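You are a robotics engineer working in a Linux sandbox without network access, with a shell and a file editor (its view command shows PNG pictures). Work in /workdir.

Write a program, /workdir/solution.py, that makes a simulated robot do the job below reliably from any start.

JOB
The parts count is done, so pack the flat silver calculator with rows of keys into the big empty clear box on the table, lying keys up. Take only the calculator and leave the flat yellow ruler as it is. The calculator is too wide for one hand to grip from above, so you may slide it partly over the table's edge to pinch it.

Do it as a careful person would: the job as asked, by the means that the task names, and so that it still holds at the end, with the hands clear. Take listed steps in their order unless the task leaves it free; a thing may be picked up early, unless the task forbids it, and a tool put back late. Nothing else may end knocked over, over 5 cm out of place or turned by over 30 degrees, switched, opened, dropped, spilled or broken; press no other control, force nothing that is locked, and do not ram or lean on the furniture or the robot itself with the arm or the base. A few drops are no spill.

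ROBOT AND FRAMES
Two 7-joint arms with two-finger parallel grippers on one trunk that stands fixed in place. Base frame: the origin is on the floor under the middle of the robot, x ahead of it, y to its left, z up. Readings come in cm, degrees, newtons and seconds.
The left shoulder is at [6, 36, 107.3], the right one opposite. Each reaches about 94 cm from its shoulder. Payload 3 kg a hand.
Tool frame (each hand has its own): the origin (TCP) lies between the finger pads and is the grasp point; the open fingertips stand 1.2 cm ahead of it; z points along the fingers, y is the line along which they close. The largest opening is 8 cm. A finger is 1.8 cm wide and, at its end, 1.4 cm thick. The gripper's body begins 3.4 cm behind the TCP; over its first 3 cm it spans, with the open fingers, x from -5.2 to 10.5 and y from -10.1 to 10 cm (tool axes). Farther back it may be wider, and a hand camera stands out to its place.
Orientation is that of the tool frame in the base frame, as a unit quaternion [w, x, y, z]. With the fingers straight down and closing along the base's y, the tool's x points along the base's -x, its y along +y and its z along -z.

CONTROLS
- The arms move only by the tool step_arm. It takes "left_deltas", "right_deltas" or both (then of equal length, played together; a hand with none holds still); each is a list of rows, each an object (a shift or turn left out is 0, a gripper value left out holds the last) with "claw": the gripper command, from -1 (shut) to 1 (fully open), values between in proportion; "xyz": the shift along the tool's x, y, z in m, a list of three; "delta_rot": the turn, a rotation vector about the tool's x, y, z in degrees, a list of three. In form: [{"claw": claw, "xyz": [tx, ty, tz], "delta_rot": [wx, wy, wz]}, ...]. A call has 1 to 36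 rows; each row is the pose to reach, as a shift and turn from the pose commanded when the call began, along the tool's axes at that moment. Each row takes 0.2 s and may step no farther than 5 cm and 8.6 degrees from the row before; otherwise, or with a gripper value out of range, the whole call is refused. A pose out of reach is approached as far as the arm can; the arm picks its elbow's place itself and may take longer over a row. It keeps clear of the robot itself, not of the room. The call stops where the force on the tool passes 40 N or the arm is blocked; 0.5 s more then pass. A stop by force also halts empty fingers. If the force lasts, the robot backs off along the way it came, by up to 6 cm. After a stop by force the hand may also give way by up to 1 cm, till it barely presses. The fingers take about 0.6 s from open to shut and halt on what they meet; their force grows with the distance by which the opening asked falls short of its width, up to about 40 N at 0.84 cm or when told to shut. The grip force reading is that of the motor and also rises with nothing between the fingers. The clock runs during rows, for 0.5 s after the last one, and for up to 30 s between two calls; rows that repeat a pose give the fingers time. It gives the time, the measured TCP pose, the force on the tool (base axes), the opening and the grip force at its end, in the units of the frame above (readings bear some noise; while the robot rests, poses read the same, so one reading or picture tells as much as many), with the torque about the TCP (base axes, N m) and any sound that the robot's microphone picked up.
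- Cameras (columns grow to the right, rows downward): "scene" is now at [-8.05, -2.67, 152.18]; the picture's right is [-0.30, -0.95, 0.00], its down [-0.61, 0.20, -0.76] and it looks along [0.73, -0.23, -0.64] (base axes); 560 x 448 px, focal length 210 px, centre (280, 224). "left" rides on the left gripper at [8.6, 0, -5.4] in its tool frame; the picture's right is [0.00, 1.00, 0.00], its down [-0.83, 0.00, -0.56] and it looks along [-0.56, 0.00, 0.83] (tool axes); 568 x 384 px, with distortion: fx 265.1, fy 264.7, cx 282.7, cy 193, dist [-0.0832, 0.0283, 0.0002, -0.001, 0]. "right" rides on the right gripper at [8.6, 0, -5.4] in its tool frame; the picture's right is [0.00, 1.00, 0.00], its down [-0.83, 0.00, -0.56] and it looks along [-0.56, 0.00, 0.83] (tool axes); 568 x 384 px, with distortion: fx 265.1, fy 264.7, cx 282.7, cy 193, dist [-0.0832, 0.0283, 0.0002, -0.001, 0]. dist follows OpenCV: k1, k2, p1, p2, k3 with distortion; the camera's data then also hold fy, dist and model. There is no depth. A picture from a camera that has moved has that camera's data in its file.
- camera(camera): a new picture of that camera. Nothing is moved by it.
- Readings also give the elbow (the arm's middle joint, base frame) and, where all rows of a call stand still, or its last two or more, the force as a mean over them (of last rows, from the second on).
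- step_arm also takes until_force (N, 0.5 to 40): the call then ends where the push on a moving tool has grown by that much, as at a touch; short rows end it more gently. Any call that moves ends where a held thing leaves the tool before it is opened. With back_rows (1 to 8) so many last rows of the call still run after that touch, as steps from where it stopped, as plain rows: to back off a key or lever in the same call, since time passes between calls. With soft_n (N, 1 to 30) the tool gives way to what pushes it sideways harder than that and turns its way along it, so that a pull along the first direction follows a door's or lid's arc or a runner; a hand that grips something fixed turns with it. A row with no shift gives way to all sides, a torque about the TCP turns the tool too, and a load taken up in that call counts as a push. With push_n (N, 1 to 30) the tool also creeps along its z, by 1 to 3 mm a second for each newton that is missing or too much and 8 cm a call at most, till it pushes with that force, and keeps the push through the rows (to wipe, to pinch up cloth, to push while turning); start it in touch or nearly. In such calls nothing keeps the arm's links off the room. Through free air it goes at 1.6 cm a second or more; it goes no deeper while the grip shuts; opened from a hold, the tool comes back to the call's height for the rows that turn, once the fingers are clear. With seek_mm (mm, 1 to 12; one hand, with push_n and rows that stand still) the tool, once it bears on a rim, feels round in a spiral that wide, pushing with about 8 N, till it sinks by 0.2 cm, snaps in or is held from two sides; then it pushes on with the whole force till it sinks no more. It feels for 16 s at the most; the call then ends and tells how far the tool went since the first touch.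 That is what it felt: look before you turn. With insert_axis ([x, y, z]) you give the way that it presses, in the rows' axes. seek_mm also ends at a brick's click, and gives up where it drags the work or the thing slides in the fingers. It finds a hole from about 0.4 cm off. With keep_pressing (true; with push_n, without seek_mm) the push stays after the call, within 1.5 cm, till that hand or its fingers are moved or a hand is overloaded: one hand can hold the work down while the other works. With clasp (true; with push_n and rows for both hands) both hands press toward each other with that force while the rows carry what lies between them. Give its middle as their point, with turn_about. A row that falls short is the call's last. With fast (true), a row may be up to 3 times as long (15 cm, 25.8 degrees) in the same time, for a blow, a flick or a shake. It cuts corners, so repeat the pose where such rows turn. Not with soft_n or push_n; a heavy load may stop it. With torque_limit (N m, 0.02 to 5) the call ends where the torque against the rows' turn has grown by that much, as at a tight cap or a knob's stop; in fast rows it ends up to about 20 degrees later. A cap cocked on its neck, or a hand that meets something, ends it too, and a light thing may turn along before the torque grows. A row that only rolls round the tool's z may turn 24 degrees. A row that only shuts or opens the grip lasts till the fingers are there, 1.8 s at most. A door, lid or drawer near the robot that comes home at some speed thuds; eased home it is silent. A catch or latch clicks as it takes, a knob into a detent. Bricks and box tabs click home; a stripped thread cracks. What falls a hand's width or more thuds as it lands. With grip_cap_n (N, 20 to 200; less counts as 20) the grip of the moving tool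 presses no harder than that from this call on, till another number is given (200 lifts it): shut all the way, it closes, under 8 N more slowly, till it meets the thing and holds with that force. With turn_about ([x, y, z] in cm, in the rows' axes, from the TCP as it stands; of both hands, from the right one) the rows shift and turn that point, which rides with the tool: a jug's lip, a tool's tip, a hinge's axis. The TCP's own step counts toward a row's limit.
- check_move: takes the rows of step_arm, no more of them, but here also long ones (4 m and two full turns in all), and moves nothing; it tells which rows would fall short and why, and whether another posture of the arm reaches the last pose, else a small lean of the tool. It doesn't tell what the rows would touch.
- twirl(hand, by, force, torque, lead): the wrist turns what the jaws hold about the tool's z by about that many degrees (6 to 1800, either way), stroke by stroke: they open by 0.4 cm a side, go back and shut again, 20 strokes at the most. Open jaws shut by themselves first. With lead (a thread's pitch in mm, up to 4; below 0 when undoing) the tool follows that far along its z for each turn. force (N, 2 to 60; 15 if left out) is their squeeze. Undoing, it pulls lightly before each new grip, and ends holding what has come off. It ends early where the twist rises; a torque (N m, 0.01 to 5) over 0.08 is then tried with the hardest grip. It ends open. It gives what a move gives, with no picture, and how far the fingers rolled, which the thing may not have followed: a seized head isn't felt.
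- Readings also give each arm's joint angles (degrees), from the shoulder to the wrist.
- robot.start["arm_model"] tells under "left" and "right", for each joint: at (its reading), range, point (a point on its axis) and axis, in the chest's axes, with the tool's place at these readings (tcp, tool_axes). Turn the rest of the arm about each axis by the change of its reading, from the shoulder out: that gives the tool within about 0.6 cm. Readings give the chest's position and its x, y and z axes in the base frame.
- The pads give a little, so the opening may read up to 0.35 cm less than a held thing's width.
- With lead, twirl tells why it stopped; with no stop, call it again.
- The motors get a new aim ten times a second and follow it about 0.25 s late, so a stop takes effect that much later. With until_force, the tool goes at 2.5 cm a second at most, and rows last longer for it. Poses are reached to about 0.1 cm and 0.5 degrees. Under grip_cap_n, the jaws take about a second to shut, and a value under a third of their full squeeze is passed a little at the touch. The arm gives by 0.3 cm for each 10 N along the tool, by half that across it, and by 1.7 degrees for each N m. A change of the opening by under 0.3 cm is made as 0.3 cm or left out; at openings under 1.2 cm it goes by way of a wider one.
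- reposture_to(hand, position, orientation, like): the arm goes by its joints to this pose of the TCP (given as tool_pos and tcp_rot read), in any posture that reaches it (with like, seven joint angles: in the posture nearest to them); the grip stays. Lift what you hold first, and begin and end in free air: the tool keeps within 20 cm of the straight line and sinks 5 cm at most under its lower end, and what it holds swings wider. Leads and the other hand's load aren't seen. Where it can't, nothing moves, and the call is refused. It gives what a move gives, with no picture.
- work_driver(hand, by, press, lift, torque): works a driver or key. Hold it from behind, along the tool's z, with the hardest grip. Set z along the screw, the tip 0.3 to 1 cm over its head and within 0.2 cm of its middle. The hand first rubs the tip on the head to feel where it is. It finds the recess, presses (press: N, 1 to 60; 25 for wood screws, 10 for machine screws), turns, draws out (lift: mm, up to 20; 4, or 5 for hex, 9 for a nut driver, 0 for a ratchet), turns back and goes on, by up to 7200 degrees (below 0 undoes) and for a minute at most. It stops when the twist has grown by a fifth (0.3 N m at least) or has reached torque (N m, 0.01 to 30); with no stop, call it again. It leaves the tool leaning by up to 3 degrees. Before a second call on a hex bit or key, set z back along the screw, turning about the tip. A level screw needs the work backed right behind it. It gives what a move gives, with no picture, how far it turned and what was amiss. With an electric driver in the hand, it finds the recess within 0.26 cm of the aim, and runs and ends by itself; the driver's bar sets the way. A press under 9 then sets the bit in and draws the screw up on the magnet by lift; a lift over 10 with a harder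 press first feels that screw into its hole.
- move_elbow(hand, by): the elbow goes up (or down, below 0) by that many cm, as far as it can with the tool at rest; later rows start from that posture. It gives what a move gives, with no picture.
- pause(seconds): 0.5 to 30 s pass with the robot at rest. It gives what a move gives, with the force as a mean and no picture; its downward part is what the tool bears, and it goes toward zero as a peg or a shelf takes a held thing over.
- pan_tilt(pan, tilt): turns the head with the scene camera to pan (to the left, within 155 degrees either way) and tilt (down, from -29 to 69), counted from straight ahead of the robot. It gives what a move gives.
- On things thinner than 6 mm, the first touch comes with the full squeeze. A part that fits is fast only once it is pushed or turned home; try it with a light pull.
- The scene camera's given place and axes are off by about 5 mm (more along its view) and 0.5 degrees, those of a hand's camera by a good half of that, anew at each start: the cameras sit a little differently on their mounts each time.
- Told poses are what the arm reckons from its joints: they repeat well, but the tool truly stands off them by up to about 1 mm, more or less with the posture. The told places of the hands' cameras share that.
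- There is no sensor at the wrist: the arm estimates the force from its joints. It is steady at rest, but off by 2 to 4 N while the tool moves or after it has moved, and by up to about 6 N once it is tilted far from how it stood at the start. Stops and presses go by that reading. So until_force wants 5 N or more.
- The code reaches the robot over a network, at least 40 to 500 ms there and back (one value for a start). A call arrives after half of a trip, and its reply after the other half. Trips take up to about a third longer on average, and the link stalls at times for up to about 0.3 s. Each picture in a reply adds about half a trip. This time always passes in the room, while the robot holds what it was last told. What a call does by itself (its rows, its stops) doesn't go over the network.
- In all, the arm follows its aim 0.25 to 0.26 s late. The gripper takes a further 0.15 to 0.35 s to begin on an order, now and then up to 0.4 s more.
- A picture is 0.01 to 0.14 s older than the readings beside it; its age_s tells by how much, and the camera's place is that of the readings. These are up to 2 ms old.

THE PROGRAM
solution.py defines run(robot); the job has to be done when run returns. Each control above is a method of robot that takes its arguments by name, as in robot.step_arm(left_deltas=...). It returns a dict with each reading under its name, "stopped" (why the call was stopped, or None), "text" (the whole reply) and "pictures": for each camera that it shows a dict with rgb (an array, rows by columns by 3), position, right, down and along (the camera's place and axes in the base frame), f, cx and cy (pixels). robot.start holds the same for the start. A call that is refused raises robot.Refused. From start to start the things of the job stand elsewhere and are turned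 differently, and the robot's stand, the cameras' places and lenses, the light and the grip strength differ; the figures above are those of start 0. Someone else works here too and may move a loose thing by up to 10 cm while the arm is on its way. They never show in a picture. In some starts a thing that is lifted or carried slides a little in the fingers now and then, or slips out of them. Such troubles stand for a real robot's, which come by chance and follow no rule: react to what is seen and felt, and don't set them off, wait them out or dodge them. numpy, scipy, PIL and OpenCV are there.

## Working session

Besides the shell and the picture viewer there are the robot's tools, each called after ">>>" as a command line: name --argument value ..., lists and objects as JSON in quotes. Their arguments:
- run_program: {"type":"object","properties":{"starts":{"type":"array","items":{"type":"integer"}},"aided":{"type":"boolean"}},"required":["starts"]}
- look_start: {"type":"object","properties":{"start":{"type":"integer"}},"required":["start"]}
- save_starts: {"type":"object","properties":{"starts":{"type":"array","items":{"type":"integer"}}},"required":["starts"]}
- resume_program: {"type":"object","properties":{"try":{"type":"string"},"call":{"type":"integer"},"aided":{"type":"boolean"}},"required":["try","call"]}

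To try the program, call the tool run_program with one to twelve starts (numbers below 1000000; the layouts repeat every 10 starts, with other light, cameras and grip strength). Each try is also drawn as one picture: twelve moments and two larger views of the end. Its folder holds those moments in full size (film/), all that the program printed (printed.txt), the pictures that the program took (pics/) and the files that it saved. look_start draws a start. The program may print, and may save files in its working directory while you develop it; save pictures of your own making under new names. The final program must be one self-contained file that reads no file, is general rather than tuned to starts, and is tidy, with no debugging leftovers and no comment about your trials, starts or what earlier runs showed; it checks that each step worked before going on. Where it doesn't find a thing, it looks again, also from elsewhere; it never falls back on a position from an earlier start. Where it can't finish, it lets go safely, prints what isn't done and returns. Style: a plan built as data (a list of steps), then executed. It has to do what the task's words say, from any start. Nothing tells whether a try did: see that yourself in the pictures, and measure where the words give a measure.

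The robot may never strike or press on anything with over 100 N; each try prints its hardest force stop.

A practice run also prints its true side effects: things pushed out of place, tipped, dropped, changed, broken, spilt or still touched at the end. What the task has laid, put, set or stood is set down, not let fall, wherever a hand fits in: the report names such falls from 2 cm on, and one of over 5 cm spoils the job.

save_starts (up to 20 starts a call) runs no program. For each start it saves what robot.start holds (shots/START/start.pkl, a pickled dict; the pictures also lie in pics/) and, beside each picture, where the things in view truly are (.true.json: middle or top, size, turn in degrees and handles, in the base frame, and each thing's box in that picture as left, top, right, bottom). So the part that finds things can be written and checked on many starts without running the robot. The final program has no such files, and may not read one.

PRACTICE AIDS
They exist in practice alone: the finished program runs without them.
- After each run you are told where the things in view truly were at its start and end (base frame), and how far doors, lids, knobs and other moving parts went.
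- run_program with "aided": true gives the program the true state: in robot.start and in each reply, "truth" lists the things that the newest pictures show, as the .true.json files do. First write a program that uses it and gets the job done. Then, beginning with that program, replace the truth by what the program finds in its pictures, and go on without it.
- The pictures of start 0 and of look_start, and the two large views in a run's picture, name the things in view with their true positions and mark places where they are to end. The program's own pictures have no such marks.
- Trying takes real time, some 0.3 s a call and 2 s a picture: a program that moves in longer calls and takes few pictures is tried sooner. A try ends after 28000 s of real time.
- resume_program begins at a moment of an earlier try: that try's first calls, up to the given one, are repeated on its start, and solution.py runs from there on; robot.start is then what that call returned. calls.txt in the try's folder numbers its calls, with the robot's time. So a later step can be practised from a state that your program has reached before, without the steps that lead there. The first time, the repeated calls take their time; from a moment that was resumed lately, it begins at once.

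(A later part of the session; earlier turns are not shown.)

>>> run_program --starts '[100,101,102,103,104,105,106,107,108,109]'

```text
start 100: the program ran to its end; ended at 89 s after 37 calls; force stops 0; side effects: none; picture: runs/027_start100/film.png
truly, at the start (base frame, cm): calculator middle [69.9, -4.1, 76.0], turned 57.0 degrees; clear box top [85.8, -11.7, 75.4], turned 45.0 degrees; ruler middle [115.5, 27.1, 75.1], turned -52.0 degrees; hand brush middle [76.0, 18.0, 78.9], turned 45.0 degrees; finished cord lock middle [93.2, -33.8, 76.0], turned 114.0 degrees; big clear box middle [85.8, -11.7, 77.7], turned 45.0 degrees; finished cord lock middle [94.5, -30.8, 76.0], turned 143.0 degrees
truly, at the end (base frame, cm): calculator middle [88.9, -8.3, 76.4], turned 135.0 degrees; clear box top [85.9, -11.7, 75.4], turned 45.0 degrees; ruler middle [115.5, 27.1, 75.1], turned -52.0 degrees; big clear box middle [85.9, -11.7, 77.7], turned 45.0 degrees; kitchen scale tare button middle [97.1, 0.3, 76.9], slid to -0.0 (shut 0.0, open 0.2); hand brush middle [76.0, 18.0, 78.9], turned 45.0 degrees; cord lock button middle [95.0, -30.1, 76.0], slid to -0.0 (shut 0.0, open 0.4); finished cord lock middle [94.5, -30.8, 76.0], turned 143.0 degrees; cord lock button middle [96.4, -28.5, 76.0], slid to -0.0 (shut 0.0, open 0.4); finished cord lock middle [97.1, -28.1, 76.0], turned -63.0 degrees; finished cord lock middle [93.2, -33.8, 76.0], turned 114.0 degrees; cord lock button middle [93.9, -33.5, 76.0], slid to -0.0 (shut 0.0, open 0.4); finished cord lock middle [96.7, -32.7, 76.0], turned 120.0 degrees; cord lock button middle [97.4, -32.3, 76.0], slid to -0.0 (shut 0.0, open 0.4); finished cord lock middle [99.1, -29.9, 76.0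], turned 131.0 degrees; finished cord lock middle [101.1, -27.4, 76.0], turned 57.0 degrees
truly, parts that move: kitchen scale tare button slides from 0 (shut) to 2 (open) mm: -0 at the start, -0 to -0 on the way, -0 at the end; cord lock button slides from 0 (shut) to 4 (open) mm: -0 at the start, -0 to -0 on the way, -0 at the end
The calculator lies keys up in the box.

start 101: the program ran to its end; ended at 109 s after 40 calls; force stops 0; side effects: none; picture: runs/027_start101/film.png
truly, at the start (base frame, cm): calculator middle [59.0, 4.7, 76.0], turned 175.0 degrees; clear box top [80.8, -8.0, 75.4], turned 88.0 degrees; ruler middle [112.3, 44.6, 75.1], turned 128.0 degrees; hand brush middle [74.8, 23.9, 78.9], turned 45.0 degrees; big clear box middle [80.8, -8.0, 77.7], turned 88.0 degrees; finished cord lock middle [86.1, -33.8, 76.0], turned 114.0 degrees; finished cord lock middle [87.5, -30.8, 76.0], turned 143.0 degrees; cord lock button middle [87.9, -30.1, 76.0], slid to -0.0 (shut 0.0, open 0.4); cord lock button middle [86.9, -33.5, 76.0], slid to -0.0 (shut 0.0, open 0.4); cord lock button middle [89.3, -28.5, 76.0], slid to -0.0 (shut 0.0, open 0.4); finished cord lock middle [90.0, -28.1, 76.0], turned -63.0 degrees; cord lock button middle [88.1, -35.7, 76.0], slid to -0.0 (shut 0.0, open 0.4); finished cord lock middle [89.6, -32.7, 76.0], turned 120.0 degrees; finished cord lock middle [87.9, -36.5, 76.0], turned 171.0 degrees; cord lock button middle [90.3, -32.3, 76.0], slid to -0.0 (shut 0.0, open 0.4); finished cord lock middle [92.0, -29.9, 76.0], turned 131.0 degrees
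truly, at the end (base frame, cm): calculator middle [81.2, -2.4, 76.4], turned -3.0 degrees; clear box top [80.7, -6.9, 75.4], turned 87.0 degrees; ruler middle [112.3, 44.6, 75.1], turned 128.0 degrees; big clear box middle [80.7, -6.9, 77.7], turned 87.0 degrees; cord lock button middle [89.3, -28.5, 76.0], slid to -0.0 (shut 0.0, open 0.4); cord lock button middle [87.9, -30.1, 76.0], slid to -0.0 (shut 0.0, open 0.4); finished cord lock middle [87.5, -30.8, 76.0], turned 143.0 degrees; finished cord lock middle [90.0, -28.1, 76.0], turned -63.0 degrees; kitchen scale tare button middle [95.9, 6.1, 76.9], slid to -0.0 (shut 0.0, open 0.2); hand brush middle [74.8, 23.9, 78.9], turned 45.0 degrees; finished cord lock middle [86.1, -33.8, 76.0], turned 114.0 degrees; cord lock button middle [86.9, -33.5, 76.0], slid to -0.0 (shut 0.0, open 0.4); finished cord lock middle [92.0, -29.9, 76.0], turned 131.0 degrees; finished cord lock middle [94.0, -27.4, 76.0], turned 57.0 degrees; cord lock button middle [92.6, -29.4, 76.0], slid to -0.0 (shut 0.0, open 0.4); finished cord lock middle [89.6, -32.7, 76.0], turned 120.0 degrees
truly, parts that move: cord lock button slides from 0 (shut) to 4 (open) mm: -0 at the start, -0 to -0 on the way, -0 at the end; kitchen scale tare button slides from 0 (shut) to 2 (open) mm: -0 at the start, -0 to -0 on the way, -0 at the end
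The calculator lies keys up in the box.

start 102: the program ran to its end; ended at 92 s after 38 calls; force stops 0; side effects: none; picture: runs/027_start102/film.png
truly, at the start (base frame, cm): calculator middle [49.6, 9.2, 76.0], turned 51.0 degrees; clear box top [72.1, -3.6, 75.4], turned 76.0 degrees; ruler middle [118.3, 37.5, 75.1], turned 159.0 degrees; hand brush middle [63.4, 28.5, 78.9], turned 45.0 degrees; big clear box middle [72.1, -3.6, 77.7], turned 76.0 degrees; finished cord lock middle [83.9, -27.2, 76.0], turned 143.0 degrees; finished cord lock middle [82.6, -30.3, 76.0], turned 114.0 degrees; cord lock button middle [84.4, -26.6, 76.0], slid to -0.0 (shut 0.0, open 0.4); cord lock button middle [85.8, -24.9, 76.0], slid to -0.0 (shut 0.0, open 0.4); finished cord lock middle [86.5, -24.6, 76.0], turned -63.0 degrees; kitchen scale middle [86.8, 20.8, 75.9], turned -45.0 degrees; kitchen scale tare button middle [84.6, 10.8, 76.9], slid to -0.0 (shut 0.0, open 0.2); finished cord lock middle [86.1, -29.1, 76.0], turned 120.0 degrees; cord lock button middle [84.5, -32.2, 76.0], slid to -0.0 (shut 0.0, open 0.4); finished cord lock middle [84.4, -33.0, 76.0], turned 171.0 degrees
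truly, at the end (base frame, cm): calculator middle [73.4, 1.0, 76.4], turned 167.0 degrees; clear box top [72.2, -3.4, 75.4], turned 76.0 degrees; ruler middle [118.3, 37.5, 75.1], turned 159.0 degrees; big clear box middle [72.2, -3.4, 77.7], turned 76.0 degrees; hand brush middle [63.4, 28.5, 78.9], turned 45.0 degrees; kitchen scale tare button middle [84.6, 10.8, 76.9], slid to -0.0 (shut 0.0, open 0.2)
truly, parts that move: cord lock button slides from 0 (shut) to 4 (open) mm: -0 at the start, -0 to -0 on the way, -0 at the end; kitchen scale tare button slides from 0 (shut) to 2 (open) mm: -0 at the start, -0 to -0 on the way, -0 at the end
The calculator lies keys up in the box.

start 103: the program ran to its end; ended at 84 s after 38 calls; force stops 0; side effects: none; picture: runs/027_start103/film.png
truly, at the start (base frame, cm): calculator middle [54.4, 11.3, 76.0], turned -132.0 degrees; clear box top [76.7, -4.2, 75.4], turned -93.0 degrees; ruler middle [107.2, 34.0, 75.1], turned -62.0 degrees; hand brush middle [71.3, 27.8, 78.9], turned 45.0 degrees; big clear box middle [76.7, -4.2, 77.7], turned -93.0 degrees; finished cord lock middle [89.7, -30.3, 76.0], turned 114.0 degrees; finished cord lock middle [91.0, -27.2, 76.0], turned 143.0 degrees; cord lock button middle [92.8, -24.9, 76.0], slid to -0.0 (shut 0.0, open 0.4); finished cord lock middle [91.5, -33.0, 76.0], turned 171.0 degrees; finished cord lock middle [93.5, -24.6, 76.0], turned -63.0 degrees; finished cord lock middle [93.1, -29.1, 76.0], turned 120.0 degrees; finished cord lock middle [95.5, -26.3, 76.0], turned 131.0 degrees
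truly, at the end (base frame, cm): calculator middle [76.3, -9.2, 76.4], turned 177.0 degrees; clear box top [76.6, -4.7, 75.4], turned -93.0 degrees; ruler middle [107.2, 34.0, 75.1], turned -62.0 degrees; big clear box middle [76.6, -4.7, 77.7], turned -93.0 degrees; kitchen scale tare button middle [92.4, 10.0, 76.9], slid to -0.0 (shut 0.0, open 0.2); hand brush middle [71.3, 27.8, 78.9], turned 45.0 degrees
truly, parts that move: cord lock button slides from 0 (shut) to 4 (open) mm: -0 at the start, -0 to -0 on the way, -0 at the end; kitchen scale tare button slides from 0 (shut) to 2 (open) mm: -0 at the start, -0 to -0 on the way, -0 at the end
The calculator lies keys up in the box.

start 104: the program ran to its end; ended at 139 s after 51 calls; force stops 0; side effects: none; picture: runs/027_start104/film.png
truly, at the start (base frame, cm): calculator middle [64.8, 5.7, 76.0], turned -134.0 degrees; clear box top [86.3, 4.2, 75.4], turned -132.0 degrees; ruler middle [130.0, 40.7, 75.1], turned 128.0 degrees; hand brush middle [78.1, 34.3, 78.9], turned 45.0 degrees; big clear box middle [86.3, 4.2, 77.7], turned -132.0 degrees
truly, at the end (base frame, cm): calculator middle [90.1, 8.0, 76.4], turned -42.0 degrees; clear box top [86.8, 4.9, 75.4], turned -132.0 degrees; ruler middle [130.0, 40.7, 75.1], turned 128.0 degrees; big clear box middle [86.8, 4.9, 77.7], turned -132.0 degrees; kitchen scale tare button middle [99.2, 16.5, 76.9], slid to -0.0 (shut 0.0, open 0.2); hand brush middle [78.1, 34.3, 78.9], turned 45.0 degrees; cord lock button middle [92.8, -17.9, 76.0], slid to -0.0 (shut 0.0, open 0.4); finished cord lock middle [93.5, -17.5, 76.0], turned -63.0 degrees; cord lock button middle [91.5, -19.5, 76.0], slid to -0.0 (shut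 0.0, open 0.4); finished cord lock middle [91.0, -20.1, 76.0], turned 143.0 degrees; finished cord lock middle [89.7, -23.2, 76.0], turned 114.0 degrees; cord lock button middle [90.4, -22.9, 76.0], slid to -0.0 (shut 0.0, open 0.4); finished cord lock middle [97.5, -16.8, 76.0], turned 57.0 degrees; finished cord lock middle [95.5, -19.3, 76.0], turned 131.0 degrees; cord lock button middle [96.1, -18.8, 76.0], slid to -0.0 (shut 0.0, open 0.4); finished cord lock middle [93.1, -22.0, 76.0], turned 120.0 degrees
truly, parts that move: cord lock button slides from 0 (shut) to 4 (open) mm: -0 at the start, -0 to -0 on the way, -0 at the end; kitchen scale tare button slides from 0 (shut) to 2 (open) mm: -0 at the start, -0 to -0 on the way, -0 at the end
Could not put two fingertips on the calculator: the calculator is not where it was expected.
The calculator lies keys up in the box.

start 105: the program ran to its end; ended at 115 s after 47 calls; force stops 0; side effects: none; picture: runs/027_start105/film.png
truly, at the start (base frame, cm): calculator middle [61.0, -1.4, 76.0], turned -126.0 degrees; clear box top [80.0, -13.5, 75.4], turned 51.0 degrees; ruler middle [111.4, 33.1, 75.1], turned -29.0 degrees; hand brush middle [74.8, 17.1, 78.9], turned 45.0 degrees; big clear box middle [80.0, -13.5, 77.7], turned 51.0 degrees; kitchen scale middle [98.1, 9.3, 75.9], turned -45.0 degrees; kitchen scale tare button middle [96.0, -0.6, 76.9], slid to -0.0 (shut 0.0, open 0.2)
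truly, at the end (base frame, cm): calculator middle [82.8, -9.8, 76.4], turned 141.0 degrees; clear box top [80.1, -13.4, 75.4], turned 51.0 degrees; ruler middle [111.4, 33.1, 75.1], turned -29.0 degrees; big clear box middle [80.1, -13.4, 77.7], turned 51.0 degrees; finished cord lock middle [87.4, -30.8, 76.0], turned 143.0 degrees; cord lock button middle [87.9, -30.2, 76.0], slid to -0.0 (shut 0.0, open 0.4); cord lock button middle [89.3, -28.5, 76.0], slid to -0.0 (shut 0.0, open 0.4); finished cord lock middle [90.0, -28.1, 76.0], turned -63.0 degrees; finished cord lock middle [86.1, -33.9, 76.0], turned 114.0 degrees; cord lock button middle [86.9, -33.5, 76.0], slid to -0.0 (shut 0.0, open 0.4); finished cord lock middle [89.6, -32.7, 76.0], turned 120.0 degrees; cord lock button middle [90.3, -32.3, 76.0], slid to -0.0 (shut 0.0, open 0.4); finished cord lock middle [92.0, -29.9, 76.0], turned 131.0 degrees; hand brush middle [74.8, 17.1, 78.9], turned 45.0 degrees; cord lock button middle [92.6, -29.4, 76.0], slid to -0.0 (shut 0.0, open 0.4); cord lock button middle [88.0, -35.8, 76.0], slid to -0.0 (shut 0.0, open 0.4)
truly, parts that move: kitchen scale tare button slides from 0 (shut) to 2 (open) mm: -0 at the start, -0 to -0 on the way, -0 at the end; cord lock button slides from 0 (shut) to 4 (open) mm: -0 at the start, -0 to -0 on the way, -0 at the end
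Could not put two fingertips on the calculator: the fingers did not meet its top.
The calculator lies keys up in the box.

start 106: the program ran to its end; ended at 94 s after 39 calls; force stops 0; side effects: none; picture: runs/027_start106/film.png
truly, at the start (base frame, cm): calculator middle [71.0, 10.5, 76.0], turned -18.0 degrees; clear box top [83.7, -5.6, 75.4], turned 65.0 degrees; ruler middle [122.8, 47.1, 75.1], turned 148.0 degrees; big clear box middle [83.7, -5.6, 77.7], turned 65.0 degrees; hand brush middle [89.2, 38.4, 78.9], turned 45.0 degrees
truly, at the end (base frame, cm): calculator middle [85.1, -1.5, 76.4], turned -24.0 degrees; clear box top [83.7, -5.5, 75.4], turned 65.0 degrees; ruler middle [122.8, 47.1, 75.1], turned 148.0 degrees; big clear box middle [83.7, -5.5, 77.7], turned 65.0 degrees; finished cord lock middle [94.5, -23.7, 76.0], turned 143.0 degrees; cord lock button middle [95.0, -23.0, 76.0], slid to -0.0 (shut 0.0, open 0.4); cord lock button middle [96.4, -21.4, 76.0], slid to -0.0 (shut 0.0, open 0.4); finished cord lock middle [97.1, -21.0, 76.0], turned -63.0 degrees; finished cord lock middle [93.2, -26.7, 76.0], turned 114.0 degrees; cord lock button middle [93.9, -26.4, 76.0], slid to -0.0 (shut 0.0, open 0.4); finished cord lock middle [96.7, -25.6, 76.0], turned 120.0 degrees; cord lock button middle [97.3, -25.2, 76.0], slid to -0.0 (shut 0.0, open 0.4)
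truly, parts that move: kitchen scale tare button slides from 0 (shut) to 2 (open) mm: -0 at the start, -0 to -0 on the way, -0 at the end; cord lock button slides from 0 (shut) to 4 (open) mm: -0 at the start, -0 to -0 on the way, -0 at the end
The calculator lies keys up in the box.

start 107: the program ran to its end; ended at 90 s after 38 calls; force stops 0; side effects: none; picture: runs/027_start107/film.png
truly, at the start (base frame, cm): calculator middle [57.8, 11.4, 76.0], turned -9.0 degrees; clear box top [78.5, -5.1, 75.4], turned 148.0 degrees; ruler middle [125.0, 25.5, 75.1], turned -61.0 degrees; hand brush middle [78.2, 27.2, 78.9], turned 45.0 degrees; big clear box middle [78.5, -5.1, 77.7], turned 148.0 degrees
truly, at the end (base frame, cm): calculator middle [82.9, -7.4, 76.4], turned 58.0 degrees; clear box top [78.9, -5.3, 75.4], turned 148.0 degrees; ruler middle [125.0, 25.5, 75.1], turned -61.0 degrees; big clear box middle [78.9, -5.3, 77.7], turned 148.0 degrees
truly, parts that move: kitchen scale tare button slides from 0 (shut) to 2 (open) mm: -0 at the start, -0 to -0 on the way, -0 at the end; cord lock button slides from 0 (shut) to 4 (open) mm: -0 at the start, -0 to -0 on the way, -0 at the end
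The calculator lies keys up in the box.

start 108: the program ran to its end; ended at 89 s after 37 calls; force stops 0; side effects: none; picture: runs/027_start108/film.png
truly, at the start (base frame, cm): calculator middle [55.8, 3.9, 76.0], turned -110.0 degrees; clear box top [83.1, -4.6, 75.4], turned 154.0 degrees; ruler middle [124.7, 28.4, 75.1], turned 139.0 degrees; finished cord lock middle [89.7, -37.4, 76.0], turned 114.0 degrees; hand brush middle [84.4, 26.4, 78.9], turned 45.0 degrees; finished cord lock middle [91.0, -34.3, 76.0], turned 143.0 degrees; finished cord lock middle [91.5, -40.0, 76.0], turned 171.0 degrees; cord lock button middle [92.8, -32.0, 76.0], slid to -0.0 (shut 0.0, open 0.4)
truly, at the end (base frame, cm): calculator middle [87.6, -6.4, 76.4], turned -116.0 degrees; clear box top [83.4, -4.7, 75.4], turned 154.0 degrees; ruler middle [124.7, 28.4, 75.1], turned 139.0 degrees; big clear box middle [83.4, -4.7, 77.7], turned 154.0 degrees
truly, parts that move: cord lock button slides from 0 (shut) to 4 (open) mm: -0 at the start, -0 to -0 on the way, -0 at the end; kitchen scale tare button slides from 0 (shut) to 2 (open) mm: -0 at the start, -0 to -0 on the way, -0 at the end
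The calculator lies keys up in the box.

start 109: the program ran to its end; ended at 103 s after 37 calls; force stops 0; side effects: none; picture: runs/027_start109/film.png
truly, at the start (base frame, cm): calculator middle [56.8, 16.0, 76.0], turned -180.0 degrees; clear box top [82.7, 3.3, 75.4], turned 59.0 degrees; ruler middle [110.2, 47.9, 75.1], turned 128.0 degrees; hand brush middle [80.0, 36.2, 78.9], turned 45.0 degrees; big clear box middle [82.7, 3.3, 77.7], turned 59.0 degrees
truly, at the end (base frame, cm): calculator middle [83.4, 4.2, 76.4], turned 150.0 degrees; clear box top [82.7, 3.3, 75.4], turned 59.0 degrees; ruler middle [110.2, 47.9, 75.1], turned 128.0 degrees; big clear box middle [82.7, 3.3, 77.7], turned 59.0 degrees; green drinking bottle middle [106.1, 0.0, 84.9], turned -45.0 degrees; cord lock button middle [85.8, -24.9, 76.0], slid to -0.0 (shut 0.0, open 0.4); finished cord lock middle [86.5, -24.6, 76.0], turned -63.0 degrees; cord lock button middle [84.4, -26.6, 76.0], slid to -0.0 (shut 0.0, open 0.4)
truly, parts that move: kitchen scale tare button slides from 0 (shut) to 2 (open) mm: -0 at the start, -0 to -0 on the way, -0 at the end; cord lock button slides from 0 (shut) to 4 (open) mm: -0 at the start, -0 to -0 on the way, -0 at the end
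The calculator lies keys up in the box.
```

```bash
cd /workdir; ls runs | tail -15; ls runs/027_start100 runs/027_start100/pics runs/027_start100/film; cat dev/mont.py; wc -l solution.py; cmp solution.py dev/final.py && echo same
```

```text
025_start88
026_start80
026_start83
026_start84
026_start88
027_start100
027_start101
027_start102
027_start103
027_start104
027_start105
027_start106
027_start107
027_start108
027_start109
runs/027_start100:
calls.txt
film
film.png
pics
printed.txt
solution.py

runs/027_start100/film:
00_0s.png
01_6s.png
02_12s.png
03_28s.png
04_35s.png
05_43s.png
06_51s.png
07_57s.png
08_68s.png
09_81s.png
10_88s.png
11_89s.png

runs/027_start100/pics:
000_left.json
000_left.png
000_right.json
000_right.png
000_scene.json
000_scene.png
004_right.json
004_right.png
007_right.json
007_right.png
011_right.json
011_right.png
015_right.json
015_right.png
020_right.json
020_right.png
025_right.json
025_right.png
034_right.json
034_right.png
049_right.json
049_right.png
import sys,glob,cv2,numpy as np
# mont.py out cols scale files...
out,cols,sc=sys.argv[1],int(sys.argv[2]),float(sys.argv[3])
ims=[]
for f in sys.argv[4:]:
    im=cv2.imread(f); im=cv2.resize(im,None,fx=sc,fy=sc,interpolation=cv2.INTER_AREA if sc<1 else cv2.INTER_CUBIC)
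    cv2.putText(im,'/'.join(f.split('/')[-3::2])[-28:],(3,12),0,0.4,(0,255,255)); ims.append(im)
H=max(i.shape[0] for i in ims);W=max(i.shape[1] for i in ims)
ims=[np.pad(i,((0,H-i.shape[0]),(0,W-i.shape[1]),(0,0))) for i in ims]
while len(ims)%cols: ims.append(np.zeros_like(ims[0]))
cv2.imwrite(out,np.vstack([np.hstack(ims[i:i+cols]) for i in range(0,len(ims),cols)]))
1204 solution.py
same
```

```bash
cd /workdir; fs=""; for s in 100 101 102 103 104 105 106 107 108 109; do f=$(ls runs/027_start$s/pics/*.png | sort | tail -1); fs="$fs $f"; done; echo $fs; python3 dev/mont.py /tmp/end27.png 3 0.9 $fs; for s in 100 101 102 103 104 105 106 107 108 109; do echo "== $s"; cat runs/027_start$s/printed.txt; done
```

```text
runs/027_start100/pics/049_right.png runs/027_start101/pics/055_right.png runs/027_start102/pics/049_right.png runs/027_start103/pics/051_left.png runs/027_start104/pics/069_left.png runs/027_start105/pics/064_right.png runs/027_start106/pics/052_right.png runs/027_start107/pics/051_left.png runs/027_start108/pics/050_right.png runs/027_start109/pics/050_right.png
== 100
The calculator lies keys up in the box.
== 101
The calculator lies keys up in the box.
== 102
The calculator lies keys up in the box.
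== 103
The calculator lies keys up in the box.
== 104
Could not put two fingertips on the calculator: the calculator is not where it was expected.
The calculator lies keys up in the box.
== 105
Could not put two fingertips on the calculator: the fingers did not meet its top.
The calculator lies keys up in the box.
== 106
The calculator lies keys up in the box.
== 107
The calculator lies keys up in the box.
== 108
The calculator lies keys up in the box.
== 109
The calculator lies keys up in the box.
```

View /tmp/end27.png

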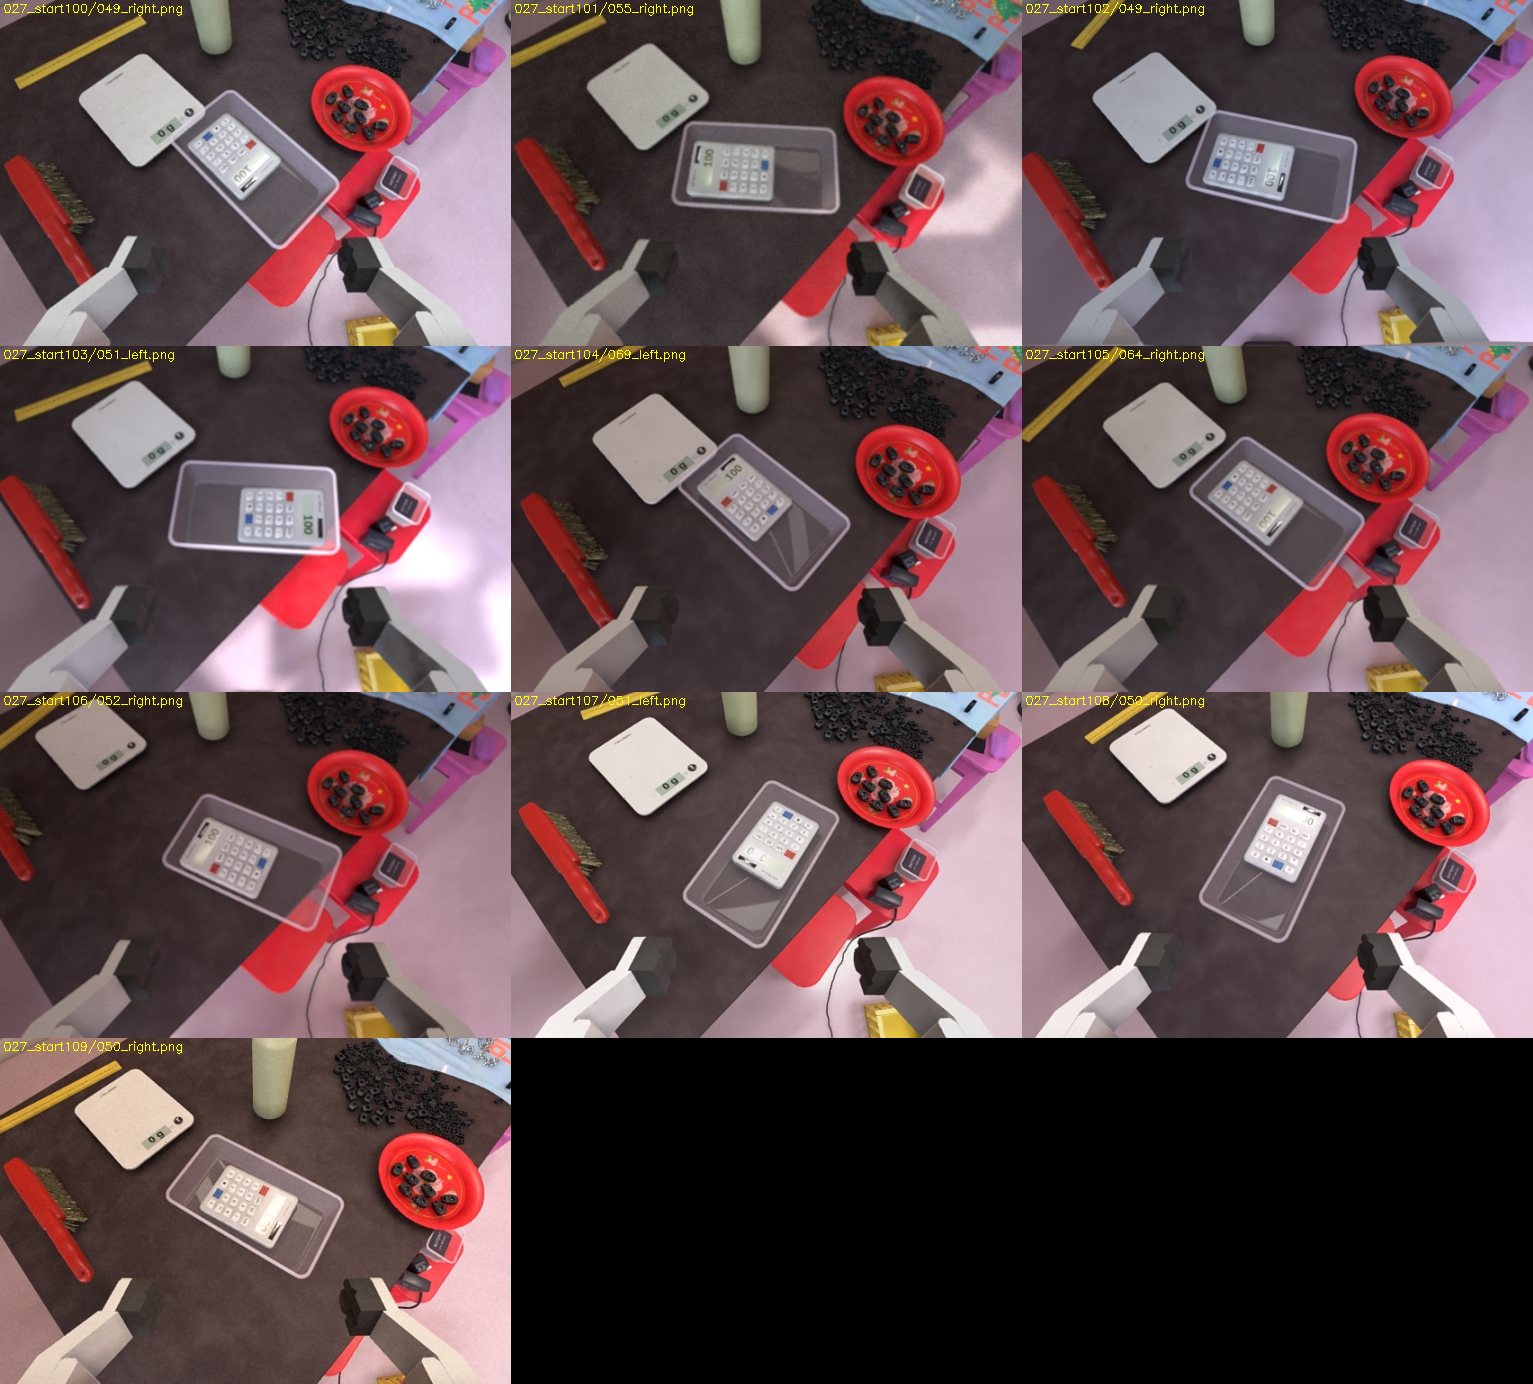

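```bash
cd /workdir; ls runs/027_start104/pics/*.png runs/027_start105/pics/*.png; head -40 runs/027_start104/calls.txt | cut -c1-160; echo; head -40 runs/027_start105/calls.txt | cut -c1-160
```

```text
runs/027_start104/pics/000_left.png
runs/027_start104/pics/000_right.png
runs/027_start104/pics/000_scene.png
runs/027_start104/pics/004_right.png
runs/027_start104/pics/007_right.png
runs/027_start104/pics/013_left.png
runs/027_start104/pics/016_left.png
runs/027_start104/pics/022_right.png
runs/027_start104/pics/025_right.png
runs/027_start104/pics/030_left.png
runs/027_start104/pics/034_left.png
runs/027_start104/pics/040_left.png
runs/027_start104/pics/045_left.png
runs/027_start104/pics/055_left.png
runs/027_start104/pics/069_left.png
runs/027_start105/pics/000_left.png
runs/027_start105/pics/000_right.png
runs/027_start105/pics/000_scene.png
runs/027_start105/pics/004_right.png
runs/027_start105/pics/007_right.png
runs/027_start105/pics/011_right.png
runs/027_start105/pics/018_right.png
runs/027_start105/pics/021_right.png
runs/027_start105/pics/025_right.png
runs/027_start105/pics/029_right.png
runs/027_start105/pics/034_right.png
runs/027_start105/pics/039_right.png
runs/027_start105/pics/048_right.png
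runs/027_start105/pics/064_right.png
1 2.0 s reposture_to
2 6.5 s reposture_to
3 6.8 s camera
4 13.2 s reposture_to
5 13.5 s camera
6 24.8 s reposture_to
7 28.5 s reposture_to
8 30.9 s step_arm
9 31.2 s camera
10 33.1 s step_arm
11 35.8 s step_arm
12 36.1 s camera
13 38.7 s step_arm
14 41.7 s reposture_to
15 45.2 s reposture_to
16 45.5 s camera
17 51.0 s reposture_to
18 51.3 s camera
19 61.2 s reposture_to
20 64.4 s reposture_to
21 66.0 s step_arm
22 66.3 s camera
23 68.2 s step_arm
24 71.0 s step_arm
25 71.3 s camera
26 79.5 s step_arm
27 81.3 s step_arm
28 83.4 s step_arm
29 83.7 s camera
30 89.7 s reposture_to
31 90.0 s check_move
32 91.5 s step_arm
33 91.8 s camera
34 93.8 s step_arm
35 95.2 s step_arm
36 98.8 s step_arm
37 101.8 s step_arm
38 106.2 s step_arm
39 109.7 s step_arm
40 110.0 s camera

1 2.3 s reposture_to
2 6.0 s reposture_to
3 6.2 s camera
4 12.2 s reposture_to
5 12.4 s camera
6 21.2 s reposture_to
7 22.9 s step_arm
8 23.1 s camera
9 24.9 s step_arm
10 27.5 s step_arm
11 29.4 s step_arm
12 34.5 s reposture_to
13 34.6 s camera
14 39.8 s reposture_to
15 39.9 s camera
16 47.6 s reposture_to
17 48.9 s step_arm
18 49.1 s camera
19 50.8 s step_arm
20 53.4 s step_arm
21 53.6 s camera
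22 61.0 s step_arm
23 62.7 s step_arm
24 64.3 s step_arm
25 64.5 s camera
26 68.5 s reposture_to
27 68.7 s check_move
28 69.9 s step_arm
29 70.1 s camera
30 71.6 s step_arm
31 72.8 s step_arm
32 76.2 s step_arm
33 78.7 s step_arm
34 83.0 s step_arm
35 86.7 s step_arm
36 86.8 s camera
37 88.8 s step_arm
38 94.6 s step_arm
39 96.3 s step_arm
40 98.1 s step_arm
```

```bash
cd /workdir; sed -n 1,420p solution.py
```

```text
"""Pack the calculator into the clear box, keys up.

Two fingertips slide the calculator partly over the table's edge. A hand then
pinches the free end, stands the far end on the box's floor and lets the near
end down on its lower finger. Lengths are in cm and angles in degrees, in the
robot's base frame.
"""
from dataclasses import dataclass, replace
from itertools import product

import cv2
import numpy as np
from scipy.ndimage import binary_propagation, gaussian_filter1d
from scipy.optimize import minimize
from scipy.spatial.transform import Rotation

# The things of the job.
TABLE_Z = 75.0
LENGTH, WIDTH, THICK = 14.5, 10.0, 1.6
SLOPE = 0.058                       # the calculator thickens toward its display
BOX_INNER = np.array([11.7, 6.2])   # half sizes: the hollow,
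BOX_LIP = np.array([12.5, 7.0])     # the middle of the rim,
BOX_OUTER = np.array([12.9, 7.4])   # and its outside
BOX_FLOOR, BOX_RIM = 0.4, 5.5       # above the table

# The hand, in its tool frame.
TIP = 1.2                           # fingertips ahead of the TCP
PALM = 3.4                          # body behind the TCP
WIDE_OPEN = 8.0
FINGER = ((-0.25, 1.5), (1.8, 1.5), (3.0, -2.0), (3.0, -PALM), (-0.25, -PALM))  # y from its pad, z
HAND_CAMERA_AT = np.array([8.6, 0.0, -5.4])
HAND_CAMERA_AXES = np.array([[0, 1, 0], [-0.829, 0, -0.559], [-0.559, 0, 0.829]]).T

# How the job is done.
OVERHANG = 4.6                      # of the calculator over the table's edge
BITE = 2.2                          # from its free end to the TCP
PRESS_SPOTS = (5.6, 4.0, 2.2)       # from its middle to the fingers that slide it, the best first
PRESS_FORCE = 24.0                  # N; enough for it to turn with the fingers
PRESS_OPENING = 7.0
CARRY_HEIGHT = 11.0                 # of the calculator's lowest edge over the table
FREE_AIR = 21.0                     # of the TCP over the work: from here on the arms may swing
PROBE_GAP = 2.5                     # from the box's far wall to where the floor is first felt for
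ATTEMPTS = 6

UP = np.array([0.0, 0.0, 1.0])
ACROSS = np.array([0.0, 1.0, 0.0])
SIDE = {"left": 1, "right": -1}


# ---------------------------------------------------------------- geometry

def unit(heading):
    return np.array([np.cos(np.radians(heading)), np.sin(np.radians(heading)), 0.0])


def wrap(angle):
    return (angle + 180) % 360 - 180


def spin(axis, angle):
    """Rotation matrix about a unit axis."""
    x, y, z = axis
    k = np.array([[0, -z, y], [z, 0, -x], [-y, x, 0]])
    return np.eye(3) + np.sin(np.radians(angle)) * k + (1 - np.cos(np.radians(angle))) * k @ k


def rotvec(matrix):
    return Rotation.from_matrix(matrix).as_rotvec(degrees=True)


def at_height(point, z):
    return np.array([point[0], point[1], z])


def frame(origin=(0, 0, 0), axes=np.eye(3)):
    matrix = np.eye(4)
    matrix[:3, :3], matrix[:3, 3] = axes, origin
    return matrix


def carried(pose, points):
    """Points given in a frame, as seen from outside it."""
    return np.asarray(points, float) @ pose[:3, :3].T + pose[:3, 3]


def raised(pose, height):
    return frame(height * UP) @ pose


def between(first, last, share):
    turn = Rotation.from_rotvec(share * rotvec(first[:3, :3].T @ last[:3, :3]), degrees=True)
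    return frame(first[:3, 3] + share * (last - first)[:3, 3], first[:3, :3] @ turn.as_matrix())


def apart(first, last):
    """The distance and the angle between two poses."""
    return (np.linalg.norm(last[:3, 3] - first[:3, 3]),
            np.linalg.norm(rotvec(first[:3, :3].T @ last[:3, :3])))


def subdivide(poses, cm, degrees):
    """Poses after the first one, evenly spaced along the way through all of them."""
    legs = [max(*np.divide(apart(a, b), (cm, degrees)), 1e-6) for a, b in zip(poses, poses[1:])]
    marks = np.concatenate([[0.0], np.cumsum(legs)])
    path = []
    for mark in np.linspace(0, marks[-1], int(np.ceil(marks[-1])) + 1)[1:]:
        leg = min(np.searchsorted(marks, mark) - 1, len(legs) - 1)
        path.append(between(poses[leg], poses[leg + 1], (mark - marks[leg]) / legs[leg]))
    return path


def fingers_down(point, heading):
    """The hand's camera rides behind the fingers and looks along the heading."""
    return frame(point, spin(UP, heading) @ np.diag([-1.0, 1.0, -1.0]))


def camera_pose(eye, target, heading):
    """The tool pose that aims its camera at a target, the picture's top toward the heading."""
    along = np.subtract(target, eye) / np.linalg.norm(np.subtract(target, eye))
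    right = np.cross(along, unit(heading))
    right /= np.linalg.norm(right)
    axes = np.column_stack([right, np.cross(along, right), along]) @ HAND_CAMERA_AXES.T
    axes = Rotation.from_matrix(axes).as_matrix()
    return frame(eye - axes @ HAND_CAMERA_AT, axes)


def rectangle(half, corner=0.0, step=0.5):
    """Points along the straight parts of a rectangle's sides, and their outward normals."""
    points, normals = [], []
    for axis, sign in product((0, 1), (1, -1)):
        span = half[1 - axis] - corner
        for along in np.linspace(-span, span, int(2 * span / step) + 1):
            point, normal = np.zeros(3), np.zeros(3)
            point[axis], point[1 - axis], normal[axis] = sign * half[axis], along, sign
            points.append(point)
            normals.append(normal)
    return np.array(points), np.array(normals)


@dataclass
class Place:
    """A frame on the table: its origin and the heading of its x axis."""
    x: float
    y: float
    heading: float

    def frame(self):
        return frame((self.x, self.y, TABLE_Z), spin(UP, self.heading))

    def point(self, local):
        return np.asarray(local, float) @ spin(UP, self.heading).T + [self.x, self.y, 0.0]

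    def local(self, point):
        return (np.asarray(point, float) - [self.x, self.y, 0.0]) @ spin(UP, self.heading)

    def moved(self, x, y, heading):
        return replace(self, x=x, y=y, heading=heading)

    def reversed(self):
        """The same oblong, counted from its other end."""
        return replace(self, heading=self.heading + 180)

    def facing(self, heading):
        return self if abs(wrap(self.heading - heading)) <= 90 else self.reversed()

    def near(self, other, within):
        """Within so many cm, and seven degrees for each of them."""
        turn = abs(wrap(self.heading - other.heading))
        return np.hypot(self.x - other.x, self.y - other.y) < within and turn < 7 * within

    def depth(self, points):
        """For the table's corner: how far points lie inside both edges."""
        return self.local(points)[..., :2].min(axis=-1)


@dataclass
class Wedge(Place):
    """The calculator: its frame has the origin under its middle and x along its length."""
    slope: float = SLOPE

    def top(self, x):
        return THICK + self.slope * x

    def reversed(self):
        return Wedge(self.x, self.y, self.heading + 180, -self.slope)


# ------------------------------------------------------------------ vision

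GLARE = 238      # brighter than this in every colour, a spot tells nothing
LIKENESS = 0.46  # the least correlation between the calculator's face and its drawing


class Shot:
    """A picture that can be read at points of the room."""

    def __init__(self, picture):
        self.rgb = picture["rgb"].astype(np.float32)
        self.eye = np.asarray(picture["position"], float)
        self.axes = np.array([picture[name] for name in ("right", "down", "along")], float).T
        self.focal = np.array([picture["f"], picture.get("fy", picture["f"])])
        self.centre = np.array([picture["cx"], picture["cy"]])
        self.lens = picture.get("dist", np.zeros(5))
        self.clear = np.ones(self.rgb.shape[:2], np.float32)

    def hide(self, corners):
        """Leave out what lies behind a convex body."""
        cv2.fillConvexPoly(self.clear, cv2.convexHull(self.pixels(corners).astype(np.int32)), 0.0)

    def pixels(self, points):
        rays = (points - self.eye) @ self.axes
        depth = np.maximum(rays[..., 2], 1e-3)
        x, y = rays[..., 0] / depth, rays[..., 1] / depth
        r2 = np.minimum(x * x + y * y, 4.0)
        k1, k2, p1, p2, k3 = self.lens
        gain = 1 + r2 * (k1 + r2 * (k2 + r2 * k3))
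        bent = np.stack([x * gain + 2 * p1 * x * y + p2 * (r2 + 2 * x * x),
                         y * gain + 2 * p2 * x * y + p1 * (r2 + 2 * y * y)], axis=-1)
        return np.clip(bent * self.focal + self.centre, -1e4, 1e4).astype(np.float32)

    def read(self, points):
        """Colours at a two-dimensional array of points, and which of them are in view."""
        pixels = self.pixels(points)
        colours = cv2.remap(self.rgb, pixels, None, cv2.INTER_LINEAR)
        return colours, cv2.remap(self.clear, pixels, None, cv2.INTER_LINEAR) > 0.99


def grid(place, radius, z, cell):
    """A square of points at height z, its rows counted along the place's x, its columns along y."""
    ticks = np.arange(-radius, radius + cell / 2, cell)
    x, y = np.meshgrid(ticks, ticks, indexing="ij")
    return place.point(np.stack([x, y, np.full_like(x, z)], axis=-1))


def change(profile, step):
    """How steeply the colour changes along each profile."""
    return np.linalg.norm(gaussian_filter1d(profile, 0.15 / step, axis=1, order=1), axis=2) / step


def ridge(profile, step):
    """How far each sample stands out as a narrow bright line."""
    return -gaussian_filter1d(profile.mean(axis=2), 0.3 / step, axis=1, order=2) / step ** 2


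def fit_outline(shot, outline, guess, response, spans, step=0.04):
    """Move an outline, given as a function of three numbers, onto the picture's edges.

    Returns the numbers and, for each point of the outline, whether it was in
    view and whether it lies on an edge.
    """
    guess = np.array(guess, float)
    for span in spans:
        points, normals = outline(*guess)
        offsets = np.arange(-span - 0.6, span + 0.6, step)
        colours, visible = shot.read(points[:, None] + offsets[:, None] * normals[:, None])
        near = np.abs(offsets) <= span
        strength = response(colours, step)[:, near]
        seen = visible.all(axis=1)
        if seen.sum() < 12:
            return guess, seen, np.zeros_like(seen)
        shift, peak = offsets[near][strength.argmax(axis=1)], strength.max(axis=1)
        trust = seen * np.clip(peak / max(np.median(peak[seen]), 1e-6), 0, 1) ** 2
        nudged = np.array([outline(*(guess + 0.01 * way))[0] for way in np.eye(3)])
        slopes = (((nudged - points) * normals).sum(axis=2).T / 0.01).clip(-3, 3)
        move = np.zeros(3)
        for scale in (span, span / 2, 0.3, 0.3):
            weight = trust / (1 + ((shift - slopes @ move) / scale) ** 2) ** 2
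            normal = slopes.T @ (weight[:, None] * slopes) + np.diag([0.05, 0.05, 0.001])
            move = np.linalg.solve(normal, slopes.T @ (weight * shift))
        guess += move
    return guess, seen, (trust > 0.1) & (np.abs(shift - slopes @ move) < 0.3)


def calculator_face(cell, border):
    """A drawing of the calculator from above, its display toward the last rows."""
    fine = 0.025
    halves = [(round((size / 2 + border) / cell) + 0.5) * cell for size in (LENGTH, WIDTH)]
    along, across = np.meshgrid(*[np.arange(fine / 2 - half, half, fine) for half in halves], indexing="ij")
    body = (0, 0, LENGTH, WIDTH, (185, 185, 188))
    display = (4.28, 0, 1.9, 7.6, (160, 175, 150))
    solar_cell = (6.28, -2.15, 0.75, 3.3, (40, 35, 40))
    coloured = {(0, 0): (160, 55, 45), (4, 2): (60, 95, 165)}
    keys = [(1.22 - 1.69 * row, 3.17 - 2.11 * column, 1.25, 1.65,
             coloured.get((row, column), (200, 200, 203))) for row, column in product(range(5), range(4))]
    face = np.full(along.shape + (3,), 65, np.float32)
    for x, y, length, width, colour in (body, display, solar_cell, *keys):
        face[(np.abs(along - x) < length / 2) & (np.abs(across - y) < width / 2)] = colour
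    return cv2.resize(face, None, fx=fine / cell, fy=fine / cell, interpolation=cv2.INTER_AREA)


def pattern(image, visible, cell):
    """A picture's key-sized patches, without lettering and shading; colour counts more than brightness."""
    image = np.log(cv2.morphologyEx(image, cv2.MORPH_CLOSE, np.ones((3, 3), np.uint8)) + 20)
    image -= 0.5 * image.mean(axis=2, keepdims=True)
    weight = visible.astype(np.float32)

    def blurred(size):
        total = cv2.GaussianBlur(image * weight[..., None], (0, 0), size / cell)
        return total[visible] / cv2.GaussianBlur(weight, (0, 0), size / cell)[visible, None]

    return (blurred(0.2) - blurred(1.2)).ravel()


def fit_calculator(shot, guess, base=TABLE_Z, likeness=LIKENESS, cell=0.2):
    """Refine the calculator's place by the pattern of its face; None if the picture doesn't bear it out."""
    drawing = calculator_face(cell, -0.5)
    ticks = [(np.arange(count) - count // 2) * cell * np.sign(guess.slope) for count in drawing.shape[:2]]
    x, y = np.meshgrid(*ticks, indexing="ij")
    face = np.stack([x, y, base + guess.top(x)], axis=-1)

    def mismatch(numbers):
        view, visible = shot.read(guess.moved(*numbers).point(face))
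        visible &= view.min(axis=2) < GLARE
        if visible.mean() < 0.25:
            return 0.0
        return -np.corrcoef(pattern(view, visible, cell), pattern(drawing, visible, cell))[0, 1]

    shifts = np.linspace(-1.4, 1.4, 5)
    nearby = np.array([guess.x, guess.y, guess.heading]) + list(product(shifts, shifts, (-4, 4)))
    simplex = min(nearby, key=mismatch) + [(0, 0, 0), (0.4, 0, 0), (0, 0.4, 0), (0, 0, 4)]
    best = minimize(mismatch, simplex[0], method="Nelder-Mead",
                    options={"initial_simplex": simplex, "xatol": 0.02, "fatol": 1e-3})
    return guess.moved(*best.x) if -best.fun > likeness else None


def find_calculator(shot, around, radius, base=TABLE_Z, cell=0.25):
    """Search for the calculator, keys up; the fainter the match, the better its face has to fit."""
    framed, inner = calculator_face(cell, 0.75), calculator_face(cell, -0.5)
    inset = (np.array(framed.shape[:2]) - inner.shape[:2]) // 2
    best, guess = 0.0, None
    for heading in range(0, 180, 5):
        points = grid(Place(around.x, around.y, heading), radius + 8, base + THICK, cell)
        view, _ = shot.read(points)
        for half_turn, order in ((0, 1), (180, -1)):
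            whole, face = (cv2.matchTemplate(view, part[::order, ::order].copy(), cv2.TM_CCOEFF_NORMED)
                           for part in (framed, inner))
            face = face[inset[0]:-inset[0], inset[1]:-inset[1]]
            score = 0.25 * whole + 0.75 * np.minimum(whole, face)
            row, column = np.unravel_index(score.argmax(), score.shape)
            if score[row, column] > best:
                middle = points[row + framed.shape[0] // 2, column + framed.shape[1] // 2]
                best, guess = score[row, column], Wedge(middle[0], middle[1], heading + half_turn)
    return fit_calculator(shot, guess, base, max(LIKENESS, 1.2 - best)) if guess else None


def fit_box(shot, guess, spans=(1.0, 0.6, 0.4)):
    """Refine the box's place by its rim; None if the picture doesn't bear it out."""
    sides, ways = rectangle(BOX_LIP, corner=1.8)
    sides[:, 2] = TABLE_Z + BOX_RIM - 0.1

    def outline(x, y, heading):
        return Place(x, y, heading).point(sides), ways @ spin(UP, heading).T

    found, seen, good = fit_outline(shot, outline, (guess.x, guess.y, guess.heading), ridge, spans)
    on_ends, on_sides = (good[ways[:, axis] != 0].sum() for axis in (0, 1))
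    if on_ends < 8 or on_sides < 20 or good.sum() < 0.55 * seen.sum():
        return None
    return Place(*found)


def find_box(shot, around, radius, cell=0.25):
    """Search for four thin bright lines that have the size of the box's rim."""
    half = np.round(BOX_LIP / cell).astype(int)
    best, guess = 0.0, None
    for heading in range(0, 180, 3):
        points = grid(Place(around.x, around.y, heading), radius + 13, TABLE_Z + BOX_RIM - 0.1, cell)
        view, visible = shot.read(points)
        light = cv2.GaussianBlur(np.log(view.mean(axis=2) + 10), (0, 0), 0.8)
        sides = []
        for axis in (0, 1):
            beside = np.maximum(np.roll(light, 4, axis), np.roll(light, -4, axis))
            line = np.clip((light - beside) / 0.1, 0, 1) * visible
            wide, long = [3, 3], [1, 1]
            wide[axis], long[axis] = 1, 2 * (half[1 - axis] - 5) + 1
            line = cv2.blur(cv2.dilate(line, np.ones(wide[::-1], np.uint8)), tuple(long))
            sides += [np.roll(line, sign * half[axis], axis) for sign in (1, -1)]
        score = 0.75 * np.mean(sides, axis=0) + 0.25 * np.min(sides, axis=0)
        score = score[half[0]:-half[0], half[0]:-half[0]]
        row, column = np.unravel_index(score.argmax(), score.shape)
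        if score[row, column] > best:
            middle = points[row + half[0], column + half[0]]
            best, guess = score[row, column], Place(middle[0], middle[1], heading)
    return fit_box(shot, guess) if best > 0.55 else None


def table_colour(shot, calculator):
    """The colour of the bare top: the darker part of what lies round the calculator."""
    colours, visible = shot.read(grid(calculator, 16, TABLE_Z, 0.5))
    colours = colours[visible]
    light = colours.mean(axis=1)
    return np.median(colours[light <= np.percentile(light, 45)], axis=0)


def looks_bare(colours, colour):
    ratio = np.log((cv2.blur(colours, (3, 3)) + 8) / (colour + 8))
    light = ratio.mean(axis=2)
    return (np.abs(light) < 0.42) & (np.abs(ratio - light[..., None]).max(axis=2) < 0.12)


def fit_table(shot, guess, spans=(1.0, 0.6, 0.4)):
    """Refine the table's corner by its two edges; None if the picture doesn't bear it out."""
    along = np.arange(2.0, 60.0, 0.5)[:, None]
    edges = np.vstack([along * [1, 0, 0], along * [0, 1, 0]]) + TABLE_Z * UP
    ways = np.repeat([[0.0, -1, 0], [-1, 0, 0]], len(along), axis=0)

    def outline(x, y, heading):
        return Place(x, y, heading).point(edges), ways @ spin(UP, heading).T

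    found, seen, good = fit_outline(shot, outline, (guess.x, guess.y, guess.heading), change, spans)
    seen, good = seen.reshape(2, -1).sum(axis=1), good.reshape(2, -1).sum(axis=1)
    return Place(*found) if (good >= np.maximum(25, 0.5 * seen)).all() else None


def find_table(shot, calculator, cell=0.5):
    """The corner nearest the robot: the top fills the first quadrant of the frame found."""
    colour = table_colour(shot, calculator)
    radius, ahead = 50, 15
    behind = int((radius - ahead - 1) / cell)
    best, guess = 0.0, None
    for heading in np.arange(-80.0, -9.0, 1.0):
```

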